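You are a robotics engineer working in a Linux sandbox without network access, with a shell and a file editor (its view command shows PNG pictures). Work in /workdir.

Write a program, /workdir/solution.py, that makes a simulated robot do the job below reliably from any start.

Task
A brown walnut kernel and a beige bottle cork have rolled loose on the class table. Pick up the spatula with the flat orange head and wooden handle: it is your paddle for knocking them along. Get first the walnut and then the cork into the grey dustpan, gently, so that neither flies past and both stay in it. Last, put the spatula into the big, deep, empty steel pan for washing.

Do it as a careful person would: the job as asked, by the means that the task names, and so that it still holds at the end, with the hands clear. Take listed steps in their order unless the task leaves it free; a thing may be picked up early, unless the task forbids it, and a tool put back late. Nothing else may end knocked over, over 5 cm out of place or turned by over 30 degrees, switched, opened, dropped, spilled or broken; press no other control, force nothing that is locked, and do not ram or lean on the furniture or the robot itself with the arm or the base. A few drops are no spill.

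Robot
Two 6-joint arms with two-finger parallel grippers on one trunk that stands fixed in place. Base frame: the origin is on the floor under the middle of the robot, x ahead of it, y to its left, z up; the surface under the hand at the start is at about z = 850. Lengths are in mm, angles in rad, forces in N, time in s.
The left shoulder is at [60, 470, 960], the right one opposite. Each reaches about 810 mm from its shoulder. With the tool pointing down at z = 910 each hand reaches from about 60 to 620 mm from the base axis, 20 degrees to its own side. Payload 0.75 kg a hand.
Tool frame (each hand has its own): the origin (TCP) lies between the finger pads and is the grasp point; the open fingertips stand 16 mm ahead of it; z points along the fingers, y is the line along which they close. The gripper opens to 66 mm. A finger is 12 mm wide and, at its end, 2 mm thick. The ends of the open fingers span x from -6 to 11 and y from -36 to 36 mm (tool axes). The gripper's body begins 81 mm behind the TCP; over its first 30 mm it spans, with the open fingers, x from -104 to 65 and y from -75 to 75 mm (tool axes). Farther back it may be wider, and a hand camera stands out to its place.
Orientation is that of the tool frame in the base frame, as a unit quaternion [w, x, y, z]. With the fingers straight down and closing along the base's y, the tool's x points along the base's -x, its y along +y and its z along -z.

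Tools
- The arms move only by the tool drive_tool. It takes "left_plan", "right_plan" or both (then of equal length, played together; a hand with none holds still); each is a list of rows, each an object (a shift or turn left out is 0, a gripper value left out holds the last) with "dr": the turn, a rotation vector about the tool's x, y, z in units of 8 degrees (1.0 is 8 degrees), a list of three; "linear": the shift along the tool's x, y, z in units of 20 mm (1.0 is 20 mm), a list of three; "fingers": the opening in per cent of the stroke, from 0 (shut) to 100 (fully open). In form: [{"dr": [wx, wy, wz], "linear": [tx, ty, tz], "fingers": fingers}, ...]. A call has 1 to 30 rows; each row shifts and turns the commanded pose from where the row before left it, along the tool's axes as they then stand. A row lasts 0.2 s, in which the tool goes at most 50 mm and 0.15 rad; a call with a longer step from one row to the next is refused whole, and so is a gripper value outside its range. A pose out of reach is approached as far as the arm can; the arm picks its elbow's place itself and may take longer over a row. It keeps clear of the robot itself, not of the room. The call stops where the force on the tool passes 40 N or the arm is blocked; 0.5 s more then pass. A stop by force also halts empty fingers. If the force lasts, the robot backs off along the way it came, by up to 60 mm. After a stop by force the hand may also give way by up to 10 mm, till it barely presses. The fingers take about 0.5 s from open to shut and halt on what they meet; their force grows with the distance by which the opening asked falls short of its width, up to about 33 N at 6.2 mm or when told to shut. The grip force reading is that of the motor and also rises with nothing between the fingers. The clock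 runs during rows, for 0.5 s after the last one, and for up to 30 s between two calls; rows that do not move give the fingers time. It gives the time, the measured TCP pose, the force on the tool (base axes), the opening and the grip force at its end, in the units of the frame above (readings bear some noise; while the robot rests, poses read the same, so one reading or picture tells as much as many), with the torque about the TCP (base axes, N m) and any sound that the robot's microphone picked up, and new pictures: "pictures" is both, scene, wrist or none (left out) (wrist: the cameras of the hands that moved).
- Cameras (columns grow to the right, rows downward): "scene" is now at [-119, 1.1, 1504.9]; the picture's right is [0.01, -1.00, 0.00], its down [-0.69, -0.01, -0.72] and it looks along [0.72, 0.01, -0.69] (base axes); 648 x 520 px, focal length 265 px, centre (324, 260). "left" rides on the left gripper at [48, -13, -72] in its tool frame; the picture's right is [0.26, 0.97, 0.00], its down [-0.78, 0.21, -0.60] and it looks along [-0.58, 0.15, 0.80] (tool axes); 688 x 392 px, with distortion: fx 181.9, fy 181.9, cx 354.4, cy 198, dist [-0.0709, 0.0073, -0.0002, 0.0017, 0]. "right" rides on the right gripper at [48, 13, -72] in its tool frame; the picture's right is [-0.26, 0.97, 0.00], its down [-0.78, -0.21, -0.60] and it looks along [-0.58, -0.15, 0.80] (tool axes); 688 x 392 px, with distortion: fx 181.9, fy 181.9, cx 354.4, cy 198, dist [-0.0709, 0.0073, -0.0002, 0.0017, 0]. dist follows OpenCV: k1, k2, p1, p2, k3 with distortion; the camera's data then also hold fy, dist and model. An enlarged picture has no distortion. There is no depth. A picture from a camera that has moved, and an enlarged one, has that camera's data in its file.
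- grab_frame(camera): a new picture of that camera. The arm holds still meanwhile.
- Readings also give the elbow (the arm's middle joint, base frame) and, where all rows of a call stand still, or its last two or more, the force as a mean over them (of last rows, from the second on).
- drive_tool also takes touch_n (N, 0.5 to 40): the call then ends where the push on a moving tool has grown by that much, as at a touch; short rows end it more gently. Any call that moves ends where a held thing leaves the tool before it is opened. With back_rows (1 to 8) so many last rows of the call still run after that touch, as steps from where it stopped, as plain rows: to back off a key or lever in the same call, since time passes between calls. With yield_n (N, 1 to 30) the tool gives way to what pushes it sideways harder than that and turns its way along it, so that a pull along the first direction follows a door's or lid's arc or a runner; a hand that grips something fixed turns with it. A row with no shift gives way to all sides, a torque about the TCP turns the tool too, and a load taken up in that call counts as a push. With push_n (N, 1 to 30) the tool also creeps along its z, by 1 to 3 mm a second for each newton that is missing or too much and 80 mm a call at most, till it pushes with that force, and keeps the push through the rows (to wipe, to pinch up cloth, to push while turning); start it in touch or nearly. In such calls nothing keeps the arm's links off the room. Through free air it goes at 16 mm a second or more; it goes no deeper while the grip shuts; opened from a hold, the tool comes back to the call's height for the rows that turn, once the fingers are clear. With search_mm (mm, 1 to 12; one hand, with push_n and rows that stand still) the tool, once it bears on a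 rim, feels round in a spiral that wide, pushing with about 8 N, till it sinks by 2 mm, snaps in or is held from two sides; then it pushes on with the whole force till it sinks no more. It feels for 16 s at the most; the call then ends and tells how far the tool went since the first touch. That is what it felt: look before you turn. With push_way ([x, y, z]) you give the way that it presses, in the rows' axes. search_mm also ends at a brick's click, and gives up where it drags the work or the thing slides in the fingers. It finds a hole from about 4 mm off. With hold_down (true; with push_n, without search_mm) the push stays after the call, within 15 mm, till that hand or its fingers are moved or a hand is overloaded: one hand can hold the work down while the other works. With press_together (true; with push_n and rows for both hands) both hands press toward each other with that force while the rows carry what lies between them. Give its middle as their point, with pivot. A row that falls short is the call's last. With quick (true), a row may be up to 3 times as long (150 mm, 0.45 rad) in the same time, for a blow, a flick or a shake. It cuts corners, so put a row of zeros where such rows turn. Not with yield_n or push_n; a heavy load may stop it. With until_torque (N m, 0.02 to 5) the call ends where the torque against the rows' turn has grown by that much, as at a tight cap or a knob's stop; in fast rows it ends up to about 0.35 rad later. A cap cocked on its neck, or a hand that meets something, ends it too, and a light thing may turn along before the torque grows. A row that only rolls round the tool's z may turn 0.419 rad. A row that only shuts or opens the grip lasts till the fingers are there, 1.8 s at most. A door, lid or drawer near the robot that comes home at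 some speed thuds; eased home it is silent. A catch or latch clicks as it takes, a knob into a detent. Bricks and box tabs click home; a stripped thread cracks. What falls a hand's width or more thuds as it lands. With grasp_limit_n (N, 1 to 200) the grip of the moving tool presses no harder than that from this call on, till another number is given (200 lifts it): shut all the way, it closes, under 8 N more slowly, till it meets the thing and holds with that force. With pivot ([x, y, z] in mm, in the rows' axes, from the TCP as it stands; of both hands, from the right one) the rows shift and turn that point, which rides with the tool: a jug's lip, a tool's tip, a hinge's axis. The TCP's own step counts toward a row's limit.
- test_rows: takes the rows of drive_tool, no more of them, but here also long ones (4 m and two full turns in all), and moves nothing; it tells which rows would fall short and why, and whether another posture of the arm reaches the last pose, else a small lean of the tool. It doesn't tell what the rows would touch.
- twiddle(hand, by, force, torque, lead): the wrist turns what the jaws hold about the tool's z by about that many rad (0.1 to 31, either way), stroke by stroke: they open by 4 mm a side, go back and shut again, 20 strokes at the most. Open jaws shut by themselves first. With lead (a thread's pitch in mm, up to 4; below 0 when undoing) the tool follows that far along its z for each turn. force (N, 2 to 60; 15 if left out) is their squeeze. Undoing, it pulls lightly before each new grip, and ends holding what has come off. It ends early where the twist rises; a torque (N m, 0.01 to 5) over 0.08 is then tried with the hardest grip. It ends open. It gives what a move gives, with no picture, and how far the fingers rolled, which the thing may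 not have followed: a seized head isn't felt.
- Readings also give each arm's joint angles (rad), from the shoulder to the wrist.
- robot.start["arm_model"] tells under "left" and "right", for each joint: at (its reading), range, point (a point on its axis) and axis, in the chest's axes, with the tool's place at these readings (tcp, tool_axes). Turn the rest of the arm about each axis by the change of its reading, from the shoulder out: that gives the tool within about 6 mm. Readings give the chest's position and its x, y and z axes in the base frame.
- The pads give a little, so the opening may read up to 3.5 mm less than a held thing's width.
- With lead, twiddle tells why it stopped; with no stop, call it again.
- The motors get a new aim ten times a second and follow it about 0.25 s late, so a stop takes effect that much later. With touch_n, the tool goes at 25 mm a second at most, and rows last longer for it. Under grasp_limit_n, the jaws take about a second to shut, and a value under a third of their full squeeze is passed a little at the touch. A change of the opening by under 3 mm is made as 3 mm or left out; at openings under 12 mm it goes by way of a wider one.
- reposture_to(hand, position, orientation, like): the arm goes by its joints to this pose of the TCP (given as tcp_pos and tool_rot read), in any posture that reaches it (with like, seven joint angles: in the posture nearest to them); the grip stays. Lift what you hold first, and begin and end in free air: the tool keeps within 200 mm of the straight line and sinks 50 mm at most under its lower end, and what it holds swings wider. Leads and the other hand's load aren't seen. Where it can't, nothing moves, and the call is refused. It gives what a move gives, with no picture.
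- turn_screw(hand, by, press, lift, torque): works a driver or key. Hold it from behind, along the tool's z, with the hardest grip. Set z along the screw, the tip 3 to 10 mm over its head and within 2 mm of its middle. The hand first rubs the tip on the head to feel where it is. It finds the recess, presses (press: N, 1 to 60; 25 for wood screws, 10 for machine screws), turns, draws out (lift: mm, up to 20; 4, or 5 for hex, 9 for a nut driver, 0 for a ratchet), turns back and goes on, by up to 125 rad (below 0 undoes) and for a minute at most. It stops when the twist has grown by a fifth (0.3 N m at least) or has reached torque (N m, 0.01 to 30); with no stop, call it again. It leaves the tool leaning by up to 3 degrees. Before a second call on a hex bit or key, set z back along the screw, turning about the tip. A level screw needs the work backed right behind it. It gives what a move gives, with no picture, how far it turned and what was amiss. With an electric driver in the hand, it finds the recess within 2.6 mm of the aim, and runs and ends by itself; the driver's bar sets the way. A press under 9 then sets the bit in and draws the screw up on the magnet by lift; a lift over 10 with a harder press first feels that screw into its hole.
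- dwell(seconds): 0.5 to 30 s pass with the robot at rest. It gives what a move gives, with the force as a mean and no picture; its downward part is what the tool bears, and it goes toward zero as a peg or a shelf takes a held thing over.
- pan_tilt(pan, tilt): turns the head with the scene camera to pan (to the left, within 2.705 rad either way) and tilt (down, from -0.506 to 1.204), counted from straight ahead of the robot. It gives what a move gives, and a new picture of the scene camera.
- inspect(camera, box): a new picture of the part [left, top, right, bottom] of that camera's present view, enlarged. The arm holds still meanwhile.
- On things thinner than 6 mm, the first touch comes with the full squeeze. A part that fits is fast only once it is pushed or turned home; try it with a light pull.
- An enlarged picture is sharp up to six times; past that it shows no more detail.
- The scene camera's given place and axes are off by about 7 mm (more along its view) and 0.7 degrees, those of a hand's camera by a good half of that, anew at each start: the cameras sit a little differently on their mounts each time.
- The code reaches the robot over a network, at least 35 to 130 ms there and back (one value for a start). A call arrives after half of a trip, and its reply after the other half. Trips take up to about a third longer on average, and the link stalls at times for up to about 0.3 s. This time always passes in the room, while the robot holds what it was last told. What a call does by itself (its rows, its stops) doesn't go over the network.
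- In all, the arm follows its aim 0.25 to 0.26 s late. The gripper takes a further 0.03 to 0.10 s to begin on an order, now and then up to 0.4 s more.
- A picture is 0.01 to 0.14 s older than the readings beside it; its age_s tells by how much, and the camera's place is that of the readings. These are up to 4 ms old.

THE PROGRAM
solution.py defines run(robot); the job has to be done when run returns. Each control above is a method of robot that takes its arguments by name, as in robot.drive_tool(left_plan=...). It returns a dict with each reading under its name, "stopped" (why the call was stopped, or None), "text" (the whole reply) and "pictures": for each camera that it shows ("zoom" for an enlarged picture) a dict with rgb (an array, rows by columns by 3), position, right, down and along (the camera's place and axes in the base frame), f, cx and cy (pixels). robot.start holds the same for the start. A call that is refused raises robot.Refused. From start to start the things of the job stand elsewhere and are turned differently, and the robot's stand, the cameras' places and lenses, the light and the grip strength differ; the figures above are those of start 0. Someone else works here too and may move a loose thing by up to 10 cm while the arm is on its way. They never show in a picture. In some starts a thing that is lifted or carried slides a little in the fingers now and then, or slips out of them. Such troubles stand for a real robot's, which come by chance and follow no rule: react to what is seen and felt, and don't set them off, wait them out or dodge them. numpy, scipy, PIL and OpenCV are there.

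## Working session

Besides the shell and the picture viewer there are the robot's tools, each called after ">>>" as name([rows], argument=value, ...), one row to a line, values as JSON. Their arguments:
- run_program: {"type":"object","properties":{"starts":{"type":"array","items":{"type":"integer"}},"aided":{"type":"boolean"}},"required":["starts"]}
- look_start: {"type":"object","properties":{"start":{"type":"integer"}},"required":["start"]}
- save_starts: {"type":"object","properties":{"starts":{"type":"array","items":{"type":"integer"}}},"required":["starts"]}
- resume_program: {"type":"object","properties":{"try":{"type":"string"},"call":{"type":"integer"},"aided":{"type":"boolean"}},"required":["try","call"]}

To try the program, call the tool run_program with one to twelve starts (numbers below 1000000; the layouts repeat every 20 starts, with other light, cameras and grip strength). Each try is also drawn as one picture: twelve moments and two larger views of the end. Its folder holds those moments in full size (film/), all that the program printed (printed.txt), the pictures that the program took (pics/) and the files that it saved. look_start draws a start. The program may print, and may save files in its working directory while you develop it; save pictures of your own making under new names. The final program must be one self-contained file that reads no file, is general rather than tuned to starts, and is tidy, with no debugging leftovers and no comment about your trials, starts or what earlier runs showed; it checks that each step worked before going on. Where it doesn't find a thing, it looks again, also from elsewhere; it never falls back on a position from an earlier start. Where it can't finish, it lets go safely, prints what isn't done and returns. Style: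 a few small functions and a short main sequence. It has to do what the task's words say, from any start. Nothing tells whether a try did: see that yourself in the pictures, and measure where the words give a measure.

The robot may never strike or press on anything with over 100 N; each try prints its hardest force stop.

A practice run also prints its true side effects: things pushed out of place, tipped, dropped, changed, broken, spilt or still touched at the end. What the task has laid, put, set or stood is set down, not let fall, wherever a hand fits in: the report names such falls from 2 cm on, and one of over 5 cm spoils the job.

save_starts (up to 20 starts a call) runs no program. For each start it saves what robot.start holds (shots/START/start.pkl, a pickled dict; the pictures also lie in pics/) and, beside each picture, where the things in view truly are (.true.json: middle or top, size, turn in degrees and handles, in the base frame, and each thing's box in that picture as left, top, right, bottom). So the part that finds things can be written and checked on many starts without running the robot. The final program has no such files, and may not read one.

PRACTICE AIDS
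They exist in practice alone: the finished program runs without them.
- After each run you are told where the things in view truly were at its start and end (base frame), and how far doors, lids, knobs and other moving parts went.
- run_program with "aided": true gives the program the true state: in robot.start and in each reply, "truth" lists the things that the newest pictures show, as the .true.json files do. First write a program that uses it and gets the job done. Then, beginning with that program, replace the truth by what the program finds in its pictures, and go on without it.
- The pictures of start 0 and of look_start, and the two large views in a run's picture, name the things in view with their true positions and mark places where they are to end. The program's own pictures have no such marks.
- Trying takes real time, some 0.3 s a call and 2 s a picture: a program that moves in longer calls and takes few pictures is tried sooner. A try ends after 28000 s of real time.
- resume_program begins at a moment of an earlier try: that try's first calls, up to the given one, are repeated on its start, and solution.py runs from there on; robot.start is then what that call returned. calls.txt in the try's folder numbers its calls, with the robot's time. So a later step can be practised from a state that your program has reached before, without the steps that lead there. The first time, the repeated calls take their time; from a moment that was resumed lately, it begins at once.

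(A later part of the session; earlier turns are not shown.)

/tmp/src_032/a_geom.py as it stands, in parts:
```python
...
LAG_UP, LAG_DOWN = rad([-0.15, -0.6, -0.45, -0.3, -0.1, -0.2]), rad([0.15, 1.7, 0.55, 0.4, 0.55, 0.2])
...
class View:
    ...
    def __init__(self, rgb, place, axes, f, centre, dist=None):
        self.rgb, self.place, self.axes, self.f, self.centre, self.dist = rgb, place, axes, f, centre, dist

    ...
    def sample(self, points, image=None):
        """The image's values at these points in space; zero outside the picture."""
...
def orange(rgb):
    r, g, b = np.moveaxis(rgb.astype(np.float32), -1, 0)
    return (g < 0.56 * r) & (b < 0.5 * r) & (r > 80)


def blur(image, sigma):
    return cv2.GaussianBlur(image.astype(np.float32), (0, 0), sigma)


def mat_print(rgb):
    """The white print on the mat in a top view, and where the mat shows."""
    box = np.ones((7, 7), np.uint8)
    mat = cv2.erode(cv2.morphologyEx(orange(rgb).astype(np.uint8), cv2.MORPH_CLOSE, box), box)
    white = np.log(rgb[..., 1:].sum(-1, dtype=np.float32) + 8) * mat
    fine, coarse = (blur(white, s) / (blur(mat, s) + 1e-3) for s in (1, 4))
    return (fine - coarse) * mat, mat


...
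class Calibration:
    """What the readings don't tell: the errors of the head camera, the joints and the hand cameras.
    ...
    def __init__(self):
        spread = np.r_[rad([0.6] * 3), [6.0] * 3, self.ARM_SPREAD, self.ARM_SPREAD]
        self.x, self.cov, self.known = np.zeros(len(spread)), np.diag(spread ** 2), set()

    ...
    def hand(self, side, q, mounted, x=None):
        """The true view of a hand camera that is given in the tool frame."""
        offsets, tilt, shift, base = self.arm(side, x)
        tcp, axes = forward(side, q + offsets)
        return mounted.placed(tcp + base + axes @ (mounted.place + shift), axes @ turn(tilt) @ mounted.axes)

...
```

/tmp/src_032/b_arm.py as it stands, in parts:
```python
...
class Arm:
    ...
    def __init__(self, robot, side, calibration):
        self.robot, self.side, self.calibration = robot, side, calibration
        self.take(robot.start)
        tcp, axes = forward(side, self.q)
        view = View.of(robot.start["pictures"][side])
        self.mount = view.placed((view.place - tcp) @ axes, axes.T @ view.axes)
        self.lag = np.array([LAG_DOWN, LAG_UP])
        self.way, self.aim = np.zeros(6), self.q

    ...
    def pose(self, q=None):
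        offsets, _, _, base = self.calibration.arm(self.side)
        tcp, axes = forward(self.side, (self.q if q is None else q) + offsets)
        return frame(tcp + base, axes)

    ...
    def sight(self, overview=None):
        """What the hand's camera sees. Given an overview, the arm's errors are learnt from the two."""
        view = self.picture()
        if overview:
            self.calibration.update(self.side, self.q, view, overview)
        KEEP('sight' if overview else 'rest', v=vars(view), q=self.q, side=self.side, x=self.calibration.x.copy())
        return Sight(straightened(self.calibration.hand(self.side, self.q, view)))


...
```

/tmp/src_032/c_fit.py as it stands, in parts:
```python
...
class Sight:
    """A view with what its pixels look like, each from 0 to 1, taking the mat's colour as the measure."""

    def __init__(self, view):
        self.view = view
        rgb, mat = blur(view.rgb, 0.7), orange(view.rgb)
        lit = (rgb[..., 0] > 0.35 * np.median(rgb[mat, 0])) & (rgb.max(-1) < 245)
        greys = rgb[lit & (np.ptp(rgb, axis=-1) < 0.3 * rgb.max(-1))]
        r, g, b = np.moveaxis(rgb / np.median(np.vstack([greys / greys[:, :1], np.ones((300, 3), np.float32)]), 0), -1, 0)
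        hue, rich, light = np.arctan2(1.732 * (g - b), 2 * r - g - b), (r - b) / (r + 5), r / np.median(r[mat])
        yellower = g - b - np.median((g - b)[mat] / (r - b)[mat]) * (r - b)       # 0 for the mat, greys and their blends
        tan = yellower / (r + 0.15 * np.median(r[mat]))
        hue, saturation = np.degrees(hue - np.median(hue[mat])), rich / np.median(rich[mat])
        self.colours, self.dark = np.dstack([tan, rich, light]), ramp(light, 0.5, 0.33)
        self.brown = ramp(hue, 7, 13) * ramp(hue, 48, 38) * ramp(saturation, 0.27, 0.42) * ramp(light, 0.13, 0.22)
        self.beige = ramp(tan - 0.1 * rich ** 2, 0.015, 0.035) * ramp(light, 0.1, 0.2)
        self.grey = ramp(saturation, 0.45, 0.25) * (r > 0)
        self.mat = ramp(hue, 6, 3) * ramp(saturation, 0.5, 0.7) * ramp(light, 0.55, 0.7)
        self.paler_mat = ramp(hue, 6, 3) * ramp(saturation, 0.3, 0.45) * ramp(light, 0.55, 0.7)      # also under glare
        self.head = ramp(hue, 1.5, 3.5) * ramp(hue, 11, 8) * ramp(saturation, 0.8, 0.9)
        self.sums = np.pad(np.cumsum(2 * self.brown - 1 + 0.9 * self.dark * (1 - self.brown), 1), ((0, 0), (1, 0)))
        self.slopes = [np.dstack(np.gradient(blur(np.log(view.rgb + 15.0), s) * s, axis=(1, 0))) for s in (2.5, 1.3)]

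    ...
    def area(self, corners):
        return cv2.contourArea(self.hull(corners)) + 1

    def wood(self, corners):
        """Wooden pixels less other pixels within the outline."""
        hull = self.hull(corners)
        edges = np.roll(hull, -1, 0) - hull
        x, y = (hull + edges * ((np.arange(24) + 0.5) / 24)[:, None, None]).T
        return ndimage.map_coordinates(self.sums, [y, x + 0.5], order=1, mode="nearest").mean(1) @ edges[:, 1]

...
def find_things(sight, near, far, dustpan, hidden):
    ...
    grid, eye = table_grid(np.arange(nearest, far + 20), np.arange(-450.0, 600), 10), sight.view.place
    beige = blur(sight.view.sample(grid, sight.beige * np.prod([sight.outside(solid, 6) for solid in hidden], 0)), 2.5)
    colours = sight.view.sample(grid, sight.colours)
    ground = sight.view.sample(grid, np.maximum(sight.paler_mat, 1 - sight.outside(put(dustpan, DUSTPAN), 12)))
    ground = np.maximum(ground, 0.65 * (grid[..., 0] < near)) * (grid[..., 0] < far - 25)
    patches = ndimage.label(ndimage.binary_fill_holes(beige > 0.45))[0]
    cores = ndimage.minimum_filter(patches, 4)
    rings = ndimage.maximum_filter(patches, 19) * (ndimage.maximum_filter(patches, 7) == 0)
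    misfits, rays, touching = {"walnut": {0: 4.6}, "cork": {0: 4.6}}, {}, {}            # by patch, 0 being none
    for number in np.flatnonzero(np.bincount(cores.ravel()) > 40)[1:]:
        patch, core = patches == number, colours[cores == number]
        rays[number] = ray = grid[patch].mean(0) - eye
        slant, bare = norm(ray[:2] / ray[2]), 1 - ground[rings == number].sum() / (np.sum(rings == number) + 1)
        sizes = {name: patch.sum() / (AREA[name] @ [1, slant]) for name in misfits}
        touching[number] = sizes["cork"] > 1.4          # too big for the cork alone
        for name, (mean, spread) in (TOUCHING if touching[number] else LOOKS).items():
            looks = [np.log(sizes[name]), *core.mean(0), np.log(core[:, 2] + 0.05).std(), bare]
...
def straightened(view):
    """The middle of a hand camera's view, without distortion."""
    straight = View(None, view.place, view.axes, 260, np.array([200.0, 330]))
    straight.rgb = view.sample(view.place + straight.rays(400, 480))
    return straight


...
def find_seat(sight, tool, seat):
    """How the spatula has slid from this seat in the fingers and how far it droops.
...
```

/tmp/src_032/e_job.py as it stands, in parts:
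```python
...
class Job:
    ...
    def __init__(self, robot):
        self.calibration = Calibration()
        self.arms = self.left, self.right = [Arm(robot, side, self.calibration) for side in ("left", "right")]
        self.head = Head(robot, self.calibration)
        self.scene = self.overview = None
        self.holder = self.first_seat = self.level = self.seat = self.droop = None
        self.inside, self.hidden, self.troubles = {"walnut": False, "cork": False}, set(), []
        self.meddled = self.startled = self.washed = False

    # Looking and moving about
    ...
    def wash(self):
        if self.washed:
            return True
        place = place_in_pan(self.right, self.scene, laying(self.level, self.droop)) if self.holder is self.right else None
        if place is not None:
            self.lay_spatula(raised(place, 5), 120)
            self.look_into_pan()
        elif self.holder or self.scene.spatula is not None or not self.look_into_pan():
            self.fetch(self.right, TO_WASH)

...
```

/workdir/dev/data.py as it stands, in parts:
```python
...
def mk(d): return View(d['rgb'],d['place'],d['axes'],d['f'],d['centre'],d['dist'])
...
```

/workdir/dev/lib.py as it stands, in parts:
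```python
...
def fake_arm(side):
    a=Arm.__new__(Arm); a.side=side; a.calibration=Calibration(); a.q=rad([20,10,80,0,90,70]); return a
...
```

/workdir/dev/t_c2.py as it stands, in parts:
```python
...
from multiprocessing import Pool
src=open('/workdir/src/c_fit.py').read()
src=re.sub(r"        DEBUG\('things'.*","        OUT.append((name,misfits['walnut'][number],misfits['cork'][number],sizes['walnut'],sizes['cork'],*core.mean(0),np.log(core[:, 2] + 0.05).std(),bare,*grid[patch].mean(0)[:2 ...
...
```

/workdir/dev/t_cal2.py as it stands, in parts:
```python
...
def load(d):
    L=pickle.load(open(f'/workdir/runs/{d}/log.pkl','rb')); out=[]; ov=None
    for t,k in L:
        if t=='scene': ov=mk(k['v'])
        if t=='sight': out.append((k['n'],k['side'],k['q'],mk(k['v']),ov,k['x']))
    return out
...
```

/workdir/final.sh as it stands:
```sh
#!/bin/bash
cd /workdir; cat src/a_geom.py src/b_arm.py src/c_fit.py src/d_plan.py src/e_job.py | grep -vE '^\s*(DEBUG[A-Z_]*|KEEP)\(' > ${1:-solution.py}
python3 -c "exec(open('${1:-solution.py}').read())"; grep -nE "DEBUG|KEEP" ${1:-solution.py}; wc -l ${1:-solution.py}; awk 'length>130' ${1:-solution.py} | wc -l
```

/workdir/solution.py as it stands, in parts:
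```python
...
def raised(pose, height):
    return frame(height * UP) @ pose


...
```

```bash
cd /workdir && python3 - <<'E'
def edit(f,*pairs):
    s=open(f).read()
    for a,b in pairs:
        assert s.count(a)==1,(f,a)
        s=s.replace(a,b)
    open(f,'w').write(s)
edit('src/c_fit.py',('''    def __init__(self, view):
        self.view = view
        rgb, mat = blur(view.rgb, 0.7), orange(view.rgb)
        lit = (rgb[..., 0] > 0.35 * np.median(rgb[mat, 0])) & (rgb.max(-1) < 245)
        greys = rgb[lit & (np.ptp(rgb, axis=-1) < 0.3 * rgb.max(-1))]
        r, g, b = np.moveaxis(rgb / np.median(np.vstack([greys / greys[:, :1], np.ones((300, 3), np.float32)]), 0), -1, 0)
''','''    def __init__(self, view, cast=None):
        self.view, mat = view, orange(view.rgb)
        r, g, b = np.moveaxis(blur(view.rgb, 0.7) / (colour_cast(view.rgb) if cast is None else cast), -1, 0)
'''))
edit('src/a_geom.py',('''def mat_print(rgb):''','''def colour_cast(rgb):
    """How a camera shows grey, from a picture with plenty of it."""
    rgb = blur(rgb, 0.7)
    lit = (rgb[..., 0] > 0.35 * np.median(rgb[orange(rgb), 0])) & (rgb.max(-1) < 245)
    greys = rgb[lit & (np.ptp(rgb, axis=-1) < 0.3 * rgb.max(-1))]
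    return np.median(np.vstack([greys / greys[:, :1], np.ones((300, 3), np.float32)]), 0)


def mat_print(rgb):'''))
edit('src/b_arm.py',('''        self.lag = np.array([LAG_DOWN, LAG_UP])
''','''        self.cast, self.lag = colour_cast(view.rgb), np.array([LAG_DOWN, LAG_UP])
'''),('''self.calibration.hand(self.side, self.q, view)))''','''self.calibration.hand(self.side, self.q, view)), self.cast)'''))
E
cat > dev/t_wb3.py <<'E'
exec(open('/workdir/dev/lib.py').read())
from multiprocessing import Pool
cv2.setNumThreads(1); OUT=[]
DEBUG=lambda *a:OUT.append(a)
def one(d):
    L=pickle.load(open(d+'/log.pkl','rb')); R=[]
    cast={s:colour_cast(cv2.imread(f'{d}/pics/000_{s}.png')[...,::-1].copy()) for s in('left','right')}
    for i,(t,k) in enumerate(L):
        if t in('sight','rest'): last=k
        if t=='view_take':
            H=k['solids'][0]; c=H.mean(0); u=np.linalg.svd(H-c)[2][0]; P=c+np.outer(np.arange(-68,70,5),u); r=[]
            for w in(None,cast[last['side']]):
                S=Sight(mk(k['v']),w); r+=[S.view.sample(P,S.brown).mean(),S.view.sample(P,S.mat).mean(),S.wood(H)/S.area(H),S.view.sample(k['solids'][1]*0.6+0.4*k['solids'][1].mean(0),S.head).mean()]
            R.append(('take',d[14:],k['n'],np.array(r)))
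        if t=='seat':
            c=Calibration(); c.x=last['x']; v=straightened(c.hand(last['side'],last['q'],mk(last['v']))); a=fake_arm(last['side']); a.calibration=c; a.q=last['q']; r=[]
            for w in(None,cast[last['side']]):
                lv,dr=find_seat(Sight(v,w),a.pose(),k['before']); r+=[np.degrees(dr),OUT[-1][2][0],OUT[-1][-1]]
            R.append(('seat',d[14:],k['n'],np.array(r)))
    return R
R=sum(Pool(2).map(one,sorted(glob.glob('/workdir/runs/02[89]_*')+glob.glob('/workdir/runs/03[02]_*'))),[])
np.set_printoptions(precision=2,suppress=True,linewidth=170)
T=[r for r in R if r[0]=='take']; print(len(T),np.percentile([r[3] for r in T],[0,2,10,50],axis=0))
for r in sorted(T,key=lambda r:min(r[3][2],r[3][6]))[:8]: print(*r)
S=[r for r in R if r[0]=='seat']; print(len(S),np.percentile([r[3][[2,5]] for r in S],[0,1,5,50],axis=0).T)
for r in sorted(S,key=lambda r:-abs(r[3][0]-r[3][3]))[:6]: print(*r)
E
time python3 dev/t_wb3.py
```

```text
216 [[ 0.08  0.   -0.45  0.    0.68  0.    0.28  0.  ]
 [ 0.71  0.    0.31  0.    0.75  0.    0.33  0.  ]
 [ 0.79  0.    0.41  0.    0.79  0.    0.44  0.  ]
 [ 1.    0.    0.95  0.17  1.    0.    0.94  0.14]]
take 032_start402 379 [ 0.08  0.   -0.45  0.    1.    0.    0.86  0.  ]
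take 032_start402 373 [ 0.1   0.   -0.4   0.    1.    0.    0.87  0.  ]
take 032_start405 494 [0.71 0.   0.28 1.   0.71 0.   0.28 1.  ]
take 029_start359 29 [0.68 0.   0.29 0.46 0.68 0.   0.29 0.39]
take 032_start439 31 [0.71 0.   0.3  0.88 0.71 0.   0.3  0.9 ]
take 029_start353 61 [0.75 0.   0.32 0.36 0.75 0.   0.32 0.29]
take 032_start434 46 [0.75 0.   0.32 0.26 0.75 0.   0.33 0.37]
take 032_start421 31 [0.75 0.   0.33 0.63 0.75 0.   0.33 0.64]
577 [[0.75 0.78 1.   1.  ]
 [0.75 0.79 1.   1.  ]]
seat 029_start341 551 [3.23 1.79 0.76 7.19 1.44 1.  ]
seat 029_start341 865 [3.95 1.65 0.77 7.14 1.35 1.  ]
seat 029_start341 127 [-0.19  1.31  0.87  2.57  1.18  1.  ]
seat 030_start341 114 [13.38 11.77  0.88 15.66 11.31  1.  ]
seat 030_start344 64 [ 9.61  9.52  1.   11.81  9.23  1.  ]
seat 028_start334 333 [ 2.01  9.87  0.94 -0.03 -0.61  1.  ]
real	2m40.274s
user	4m29.595s
sys	0m2.875s
```

```bash
cd /workdir && for d in runs/02[89]_* runs/03[02]_*; do grep -B1 "pan ease" $d/debug.txt | grep release | tail -1 | awk -v d=${d:5} '{match($0,/low [-0-9.]+ true [-0-9]+ cerr \[[^]]*\]/); print d, substr($0,RSTART,RLENGTH)}' | tr '\n' ' '; grep SCENE $d/debug.txt | tail -2 | grep -oE "\([-0-9]+ [-0-9]+ 50 [^)]*\)" | tr '\n' ' '; echo; done | grep low; sed -n 262,271p runs/032_start429/calls.txt
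```

```text
028_start325 low 7.4 true 4 cerr [ 7.8 -0.1  1.7] (648 -331 50 y-167 t0) (648 -329 50 y-167 t0) 
028_start327 low 8.8 true 9 cerr [-0.9  1.   0.7] (588 -302 50 y124 t0) (588 -302 50 y124 t0) 
028_start329 low -29.3 true 10 cerr [  4.5  -0.9 -15. ] (523 -311 50 y-97 t0) (524 -312 50 y-96 t0) 
028_start331 low -5.9 true 9 cerr [-4.7 -3.5 -5.3] (547 -458 50 y-135 t0) (545 -460 50 y-136 t0) 
028_start334 low 9.1 true 17 cerr [ 5.6  2.8 -5.8] (519 -313 50 y178 t0) (519 -313 50 y178 t0) 
028_start335 low 9.6 true 9 cerr [-0.   0.2  0.1] (647 -416 50 y83 t0) (647 -416 50 y83 t0) 
028_start338 low -20.6 true 4 cerr [ 0.5 -0.6 -8.3] (590 -210 50 y-95 t0) (590 -210 50 y-95 t0) 
029_start340 low -21.5 true 8 cerr [ -4.6  -3.  -13.4] (503 -309 50 y5 t0) (505 -307 50 y4 t0) 
029_start342 low 9.1 true 10 cerr [-4.5  4.9 -1.1] (565 -309 50 y-79 t0) (565 -309 50 y-79 t0) 
029_start343 low 9.7 true 4 cerr [2.4 2.9 1.5] (523 -262 50 y-157 t0) (523 -262 50 y-157 t0) 
029_start346 low -0.2 true 4 cerr [ 0.3 -0.3 -1.4] (592 -244 50 y-83 t0) (592 -244 50 y-83 t0) 
029_start350 low -43.3 true 4 cerr [ -5.5  -1.5 -18.8] (596 -445 50 y-70 t0) (596 -445 50 y-70 t0) 
029_start352 low 9.1 true 10 cerr [ 2.8  7.2 -1. ] (627 -317 50 y-66 t0) (627 -317 50 y-66 t0) 
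029_start353 low 9.5 true 9 cerr [6.8 0.3 3.1] (432 -359 50 y147 t0) (433 -358 50 y147 t0) 
029_start356 low -1.6 true 4 cerr [ 2.1  1.3 -2.7] (492 -340 50 y-92 t0) (493 -341 50 y-92 t0) 
029_start359 low -11.7 true 4 cerr [ 1.5 -2.7 -6.5] (600 -350 50 y-90 t0) (598 -349 50 y-90 t0) 
030_start341 low -25.6 true 4 cerr [  2.6  -2.2 -11.7] (500 -250 50 y-90 t0) (500 -250 50 y-90 t0) 
030_start344 low 7.7 true 4 cerr [2.9 1.4 0.8] (598 -255 50 y108 t0) (598 -255 50 y108 t0) 
030_start348 low 9.8 true 11 cerr [0.2 2.9 0.4] (654 -313 50 y177 t0) (654 -313 50 y177 t0) 
030_start400 low -14.0 true 6 cerr [-3.4 -1.2 -7.9] (503 -310 50 y5 t0) (503 -310 50 y5 t0) 
030_start402 low -25.9 true 6 cerr [ -5.1   4.  -12.3] (565 -309 50 y-79 t0) (565 -309 50 y-79 t0) 
030_start407 low 9.3 true 9 cerr [-1.4  1.4  1.1] (588 -302 50 y124 t0) (588 -303 50 y124 t0) 
030_start410 low -17.6 true 4 cerr [-3.6 -1.6 -9.5] (596 -445 50 y-70 t0) (600 -443 50 y-74 t0) 
030_start413 low 8.8 true 4 cerr [4.6 0.8 1.7] (432 -359 50 y147 t0) (432 -365 50 y147 t0) 
030_start415 low 6.8 true 10 cerr [ 0.6 -2.1 -0.9] (647 -416 50 y83 t0) (645 -416 50 y83 t0) 
030_start417 low 8.5 true 10 cerr [-1.8 -1.4 -2. ] (541 -367 50 y-169 t0) (541 -367 50 y-169 t0) 
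030_start418 low 10.7 true 11 cerr [ 2.1  2.2 -0.3] (589 -210 50 y-95 t0) (590 -210 50 y-95 t0) 
032_start402 low 3.7 true 5 cerr [-4.2  4.  -0.4] (565 -309 50 y-79 t0) (562 -310 50 y-79 t0) 
032_start405 low 9.5 true 8 cerr [ 7.6 -0.2  0.1] (648 -330 50 y-167 t0) (648 -331 50 y-167 t0) 
032_start421 low 7.8 true 11 cerr [ 1.8 -0.4 -2.1] (500 -250 50 y-90 t0) (500 -250 50 y-90 t0) 
032_start423 low 7.6 true 10 cerr [ 5.8  4.7 -2.1] (522 -262 50 y-157 t0) (522 -262 50 y-157 t0) 
032_start425 low 9.5 true 10 cerr [ 7.2  1.  -1.2] (648 -331 50 y-167 t0) (646 -329 50 y-167 t0) 
032_start426 low 10.2 true 11 cerr [ 0.9 -0.7 -0.2] (592 -244 50 y-83 t0) (591 -244 50 y-83 t0) 
032_start428 low 9.0 true 10 cerr [2.6 3.8 1.8] (654 -313 50 y177 t0) (653 -313 50 y177 t0) 
032_start429 low 8.8 true 9 cerr [ 5.  -0.1 -1. ] (522 -310 50 y-96 t0) (523 -310 50 y-96 t0) 
032_start431 low -2.2 true 4 cerr [-1.6 -2.3 -1. ] (547 -458 50 y-135 t0) (547 -463 50 y-136 t0) 
032_start432 low 8.6 true 8 cerr [5.  9.9 0.5] (627 -317 50 y-66 t0) (625 -318 50 y-65 t0) 
032_start434 low -6.0 true 4 cerr [-3.  -2.2 -5.4] (519 -313 50 y178 t0) (519 -313 50 y178 t0) 
032_start439 low -13.8 true 4 cerr [ 0.2 -2.1 -8.1] (600 -350 50 y-90 t0) (599 -351 50 y-89 t0) 
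262 431.0 s inspect
263 433.4 s drive_tool
264 434.6 s drive_tool
265 435.4 s drive_tool
266 436.4 s drive_tool
267 437.1 s drive_tool
268 437.9 s drive_tool
269 439.1 s drive_tool
270 439.9 s reposture_to
271 445.4 s drive_tool
```

```bash
cd /workdir && python3 - <<'E'
def edit(f,*pairs):
    s=open(f).read()
    for a,b in pairs:
        assert s.count(a)==1,(f,a)
        s=s.replace(a,b)
    open(f,'w').write(s)
edit('src/e_job.py',('''raised(place, 5), 120)''','''raised(place, 8), 120)'''),
('''        self.holder = self.first_seat = self.level = self.seat = self.droop = None
        self.inside, self.hidden, self.troubles = {"walnut": False, "cork": False}, set(), []
        self.meddled = self.startled = self.washed = False
''','''        self.holder = None                      # the arm that has the spatula
        self.first_seat = self.level = self.seat = None     # the spatula in its fingers: as gripped, slid, slid and drooped
        self.droop = 0.0
        self.inside = {"walnut": False, "cork": False}
        self.hidden = set()                     # things in the dustpan that a hand has had to look for
        self.troubles = []                      # since the last round that went well
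        self.meddled = False                    # whether the robot may have moved the dustpan since the last look
        self.startled = self.washed = False
'''))
edit('src/c_fit.py',('''    misfits, rays, touching = {"walnut": {0: 4.6}, "cork": {0: 4.6}}, {}, {}            # by patch, 0 being none''','''    misfits, rays, touching = {"walnut": {0: 4.6}, "cork": {0: 4.6}}, {}, {}        # by the patch's number; 0 is for no patch'''))
E
./final.sh && python3 -m pyflakes solution.py 2>&1 | head; sed -n '/^class Job/,/def search/p' solution.py; sed -n '/^def run/,$p' solution.py; grep -nE "open\(|pickle|truth|start[0-9]" solution.py; cp solution.py /tmp/final_v1.py
```

```text
1386 solution.py
0
python3.13: No module named pyflakes
class Job:
    """The robot with what it knows. A step gives True if its goal is seen to be reached; else it does one thing toward it."""

    def __init__(self, robot):
        self.calibration = Calibration()
        self.arms = self.left, self.right = [Arm(robot, side, self.calibration) for side in ("left", "right")]
        self.head = Head(robot, self.calibration)
        self.scene = self.overview = None
        self.holder = None                      # the arm that has the spatula
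        self.first_seat = self.level = self.seat = None     # the spatula in its fingers: as gripped, slid, slid and drooped
        self.droop = 0.0
        self.inside = {"walnut": False, "cork": False}
        self.hidden = set()                     # things in the dustpan that a hand has had to look for
        self.troubles = []                      # since the last round that went well
        self.meddled = False                    # whether the robot may have moved the dustpan since the last look
        self.startled = self.washed = False

    # Looking and moving about

    def held(self):
        return self.holder.pose() @ self.seat if self.holder else None

    def park(self):
        for arm in self.arms:
            if self.scene is None:
                arm.reposture(REST)
            elif np.abs(arm.q - REST).max() > 0.1:
                self.travel(arm, REST)

    def look(self):
        """Take the hands out of the way and see how everything stands."""
        self.park()
        self.measure_seat()
        self.overview = self.head.survey()
        try:
            scene = Scene(self.calibration.head(self.overview), self.held())
        except Trouble:
            self.head.turn()
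            raise
        if self.scene:                          # the dustpan's proper place moves with it where someone else has moved it
            moved = not self.meddled and apart(scene.dustpan, self.scene.dustpan, DUSTPAN_MIDDLE) > 15
            scene.home = scene.dustpan @ inv(self.scene.dustpan) @ self.scene.home if moved else self.scene.home
        self.scene, self.meddled = scene, False

    def measure_seat(self):
        if self.holder and self.holder.gap < 7:
            self.holder = None
        if self.holder:
            self.level, self.droop = find_seat(self.holder.sight(), self.holder.pose(), self.first_seat)
            self.seat = drooped(self.level, self.droop)

    def search(self, found):
def run(robot):
    job = Job(robot)
    steps = {"calibrating the arms": job.calibrate,
             "the walnut into the dustpan": lambda: job.sweep("walnut"),
             "the cork into the dustpan": lambda: job.sweep("cork"),
             "the dustpan back in its place": job.restore,
             "the spatula into the steel pan": job.wash}
    undone, troubles = list(steps), job.troubles
    for _ in range(60):
        try:
            job.look()
            undone = list(steps)
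            while undone and steps[undone[0]]():
                undone.pop(0)
            troubles.clear()
        except (Trouble, robot.Refused) as trouble:
            troubles.append(trouble)
        if not undone or len(troubles) > 4:
            break
    if undone:
        try:
            job.let_go()
        except (Trouble, robot.Refused) as trouble:
            troubles.append(trouble)
        print("Not done:", "; ".join(undone), *(f"({trouble})" for trouble in troubles[-1:]))
```

```bash
cd /workdir && wc -l solution.py && cmp solution.py /tmp/final_v1.py && python3 -c "import ast;ast.parse(open('solution.py').read());print('ok')" && ls runs | tail -15
```

```text
1386 solution.py
ok
031_start344
031_start400
031_start402
032_start402
032_start405
032_start421
032_start423
032_start425
032_start426
032_start428
032_start429
032_start431
032_start432
032_start434
032_start439
```

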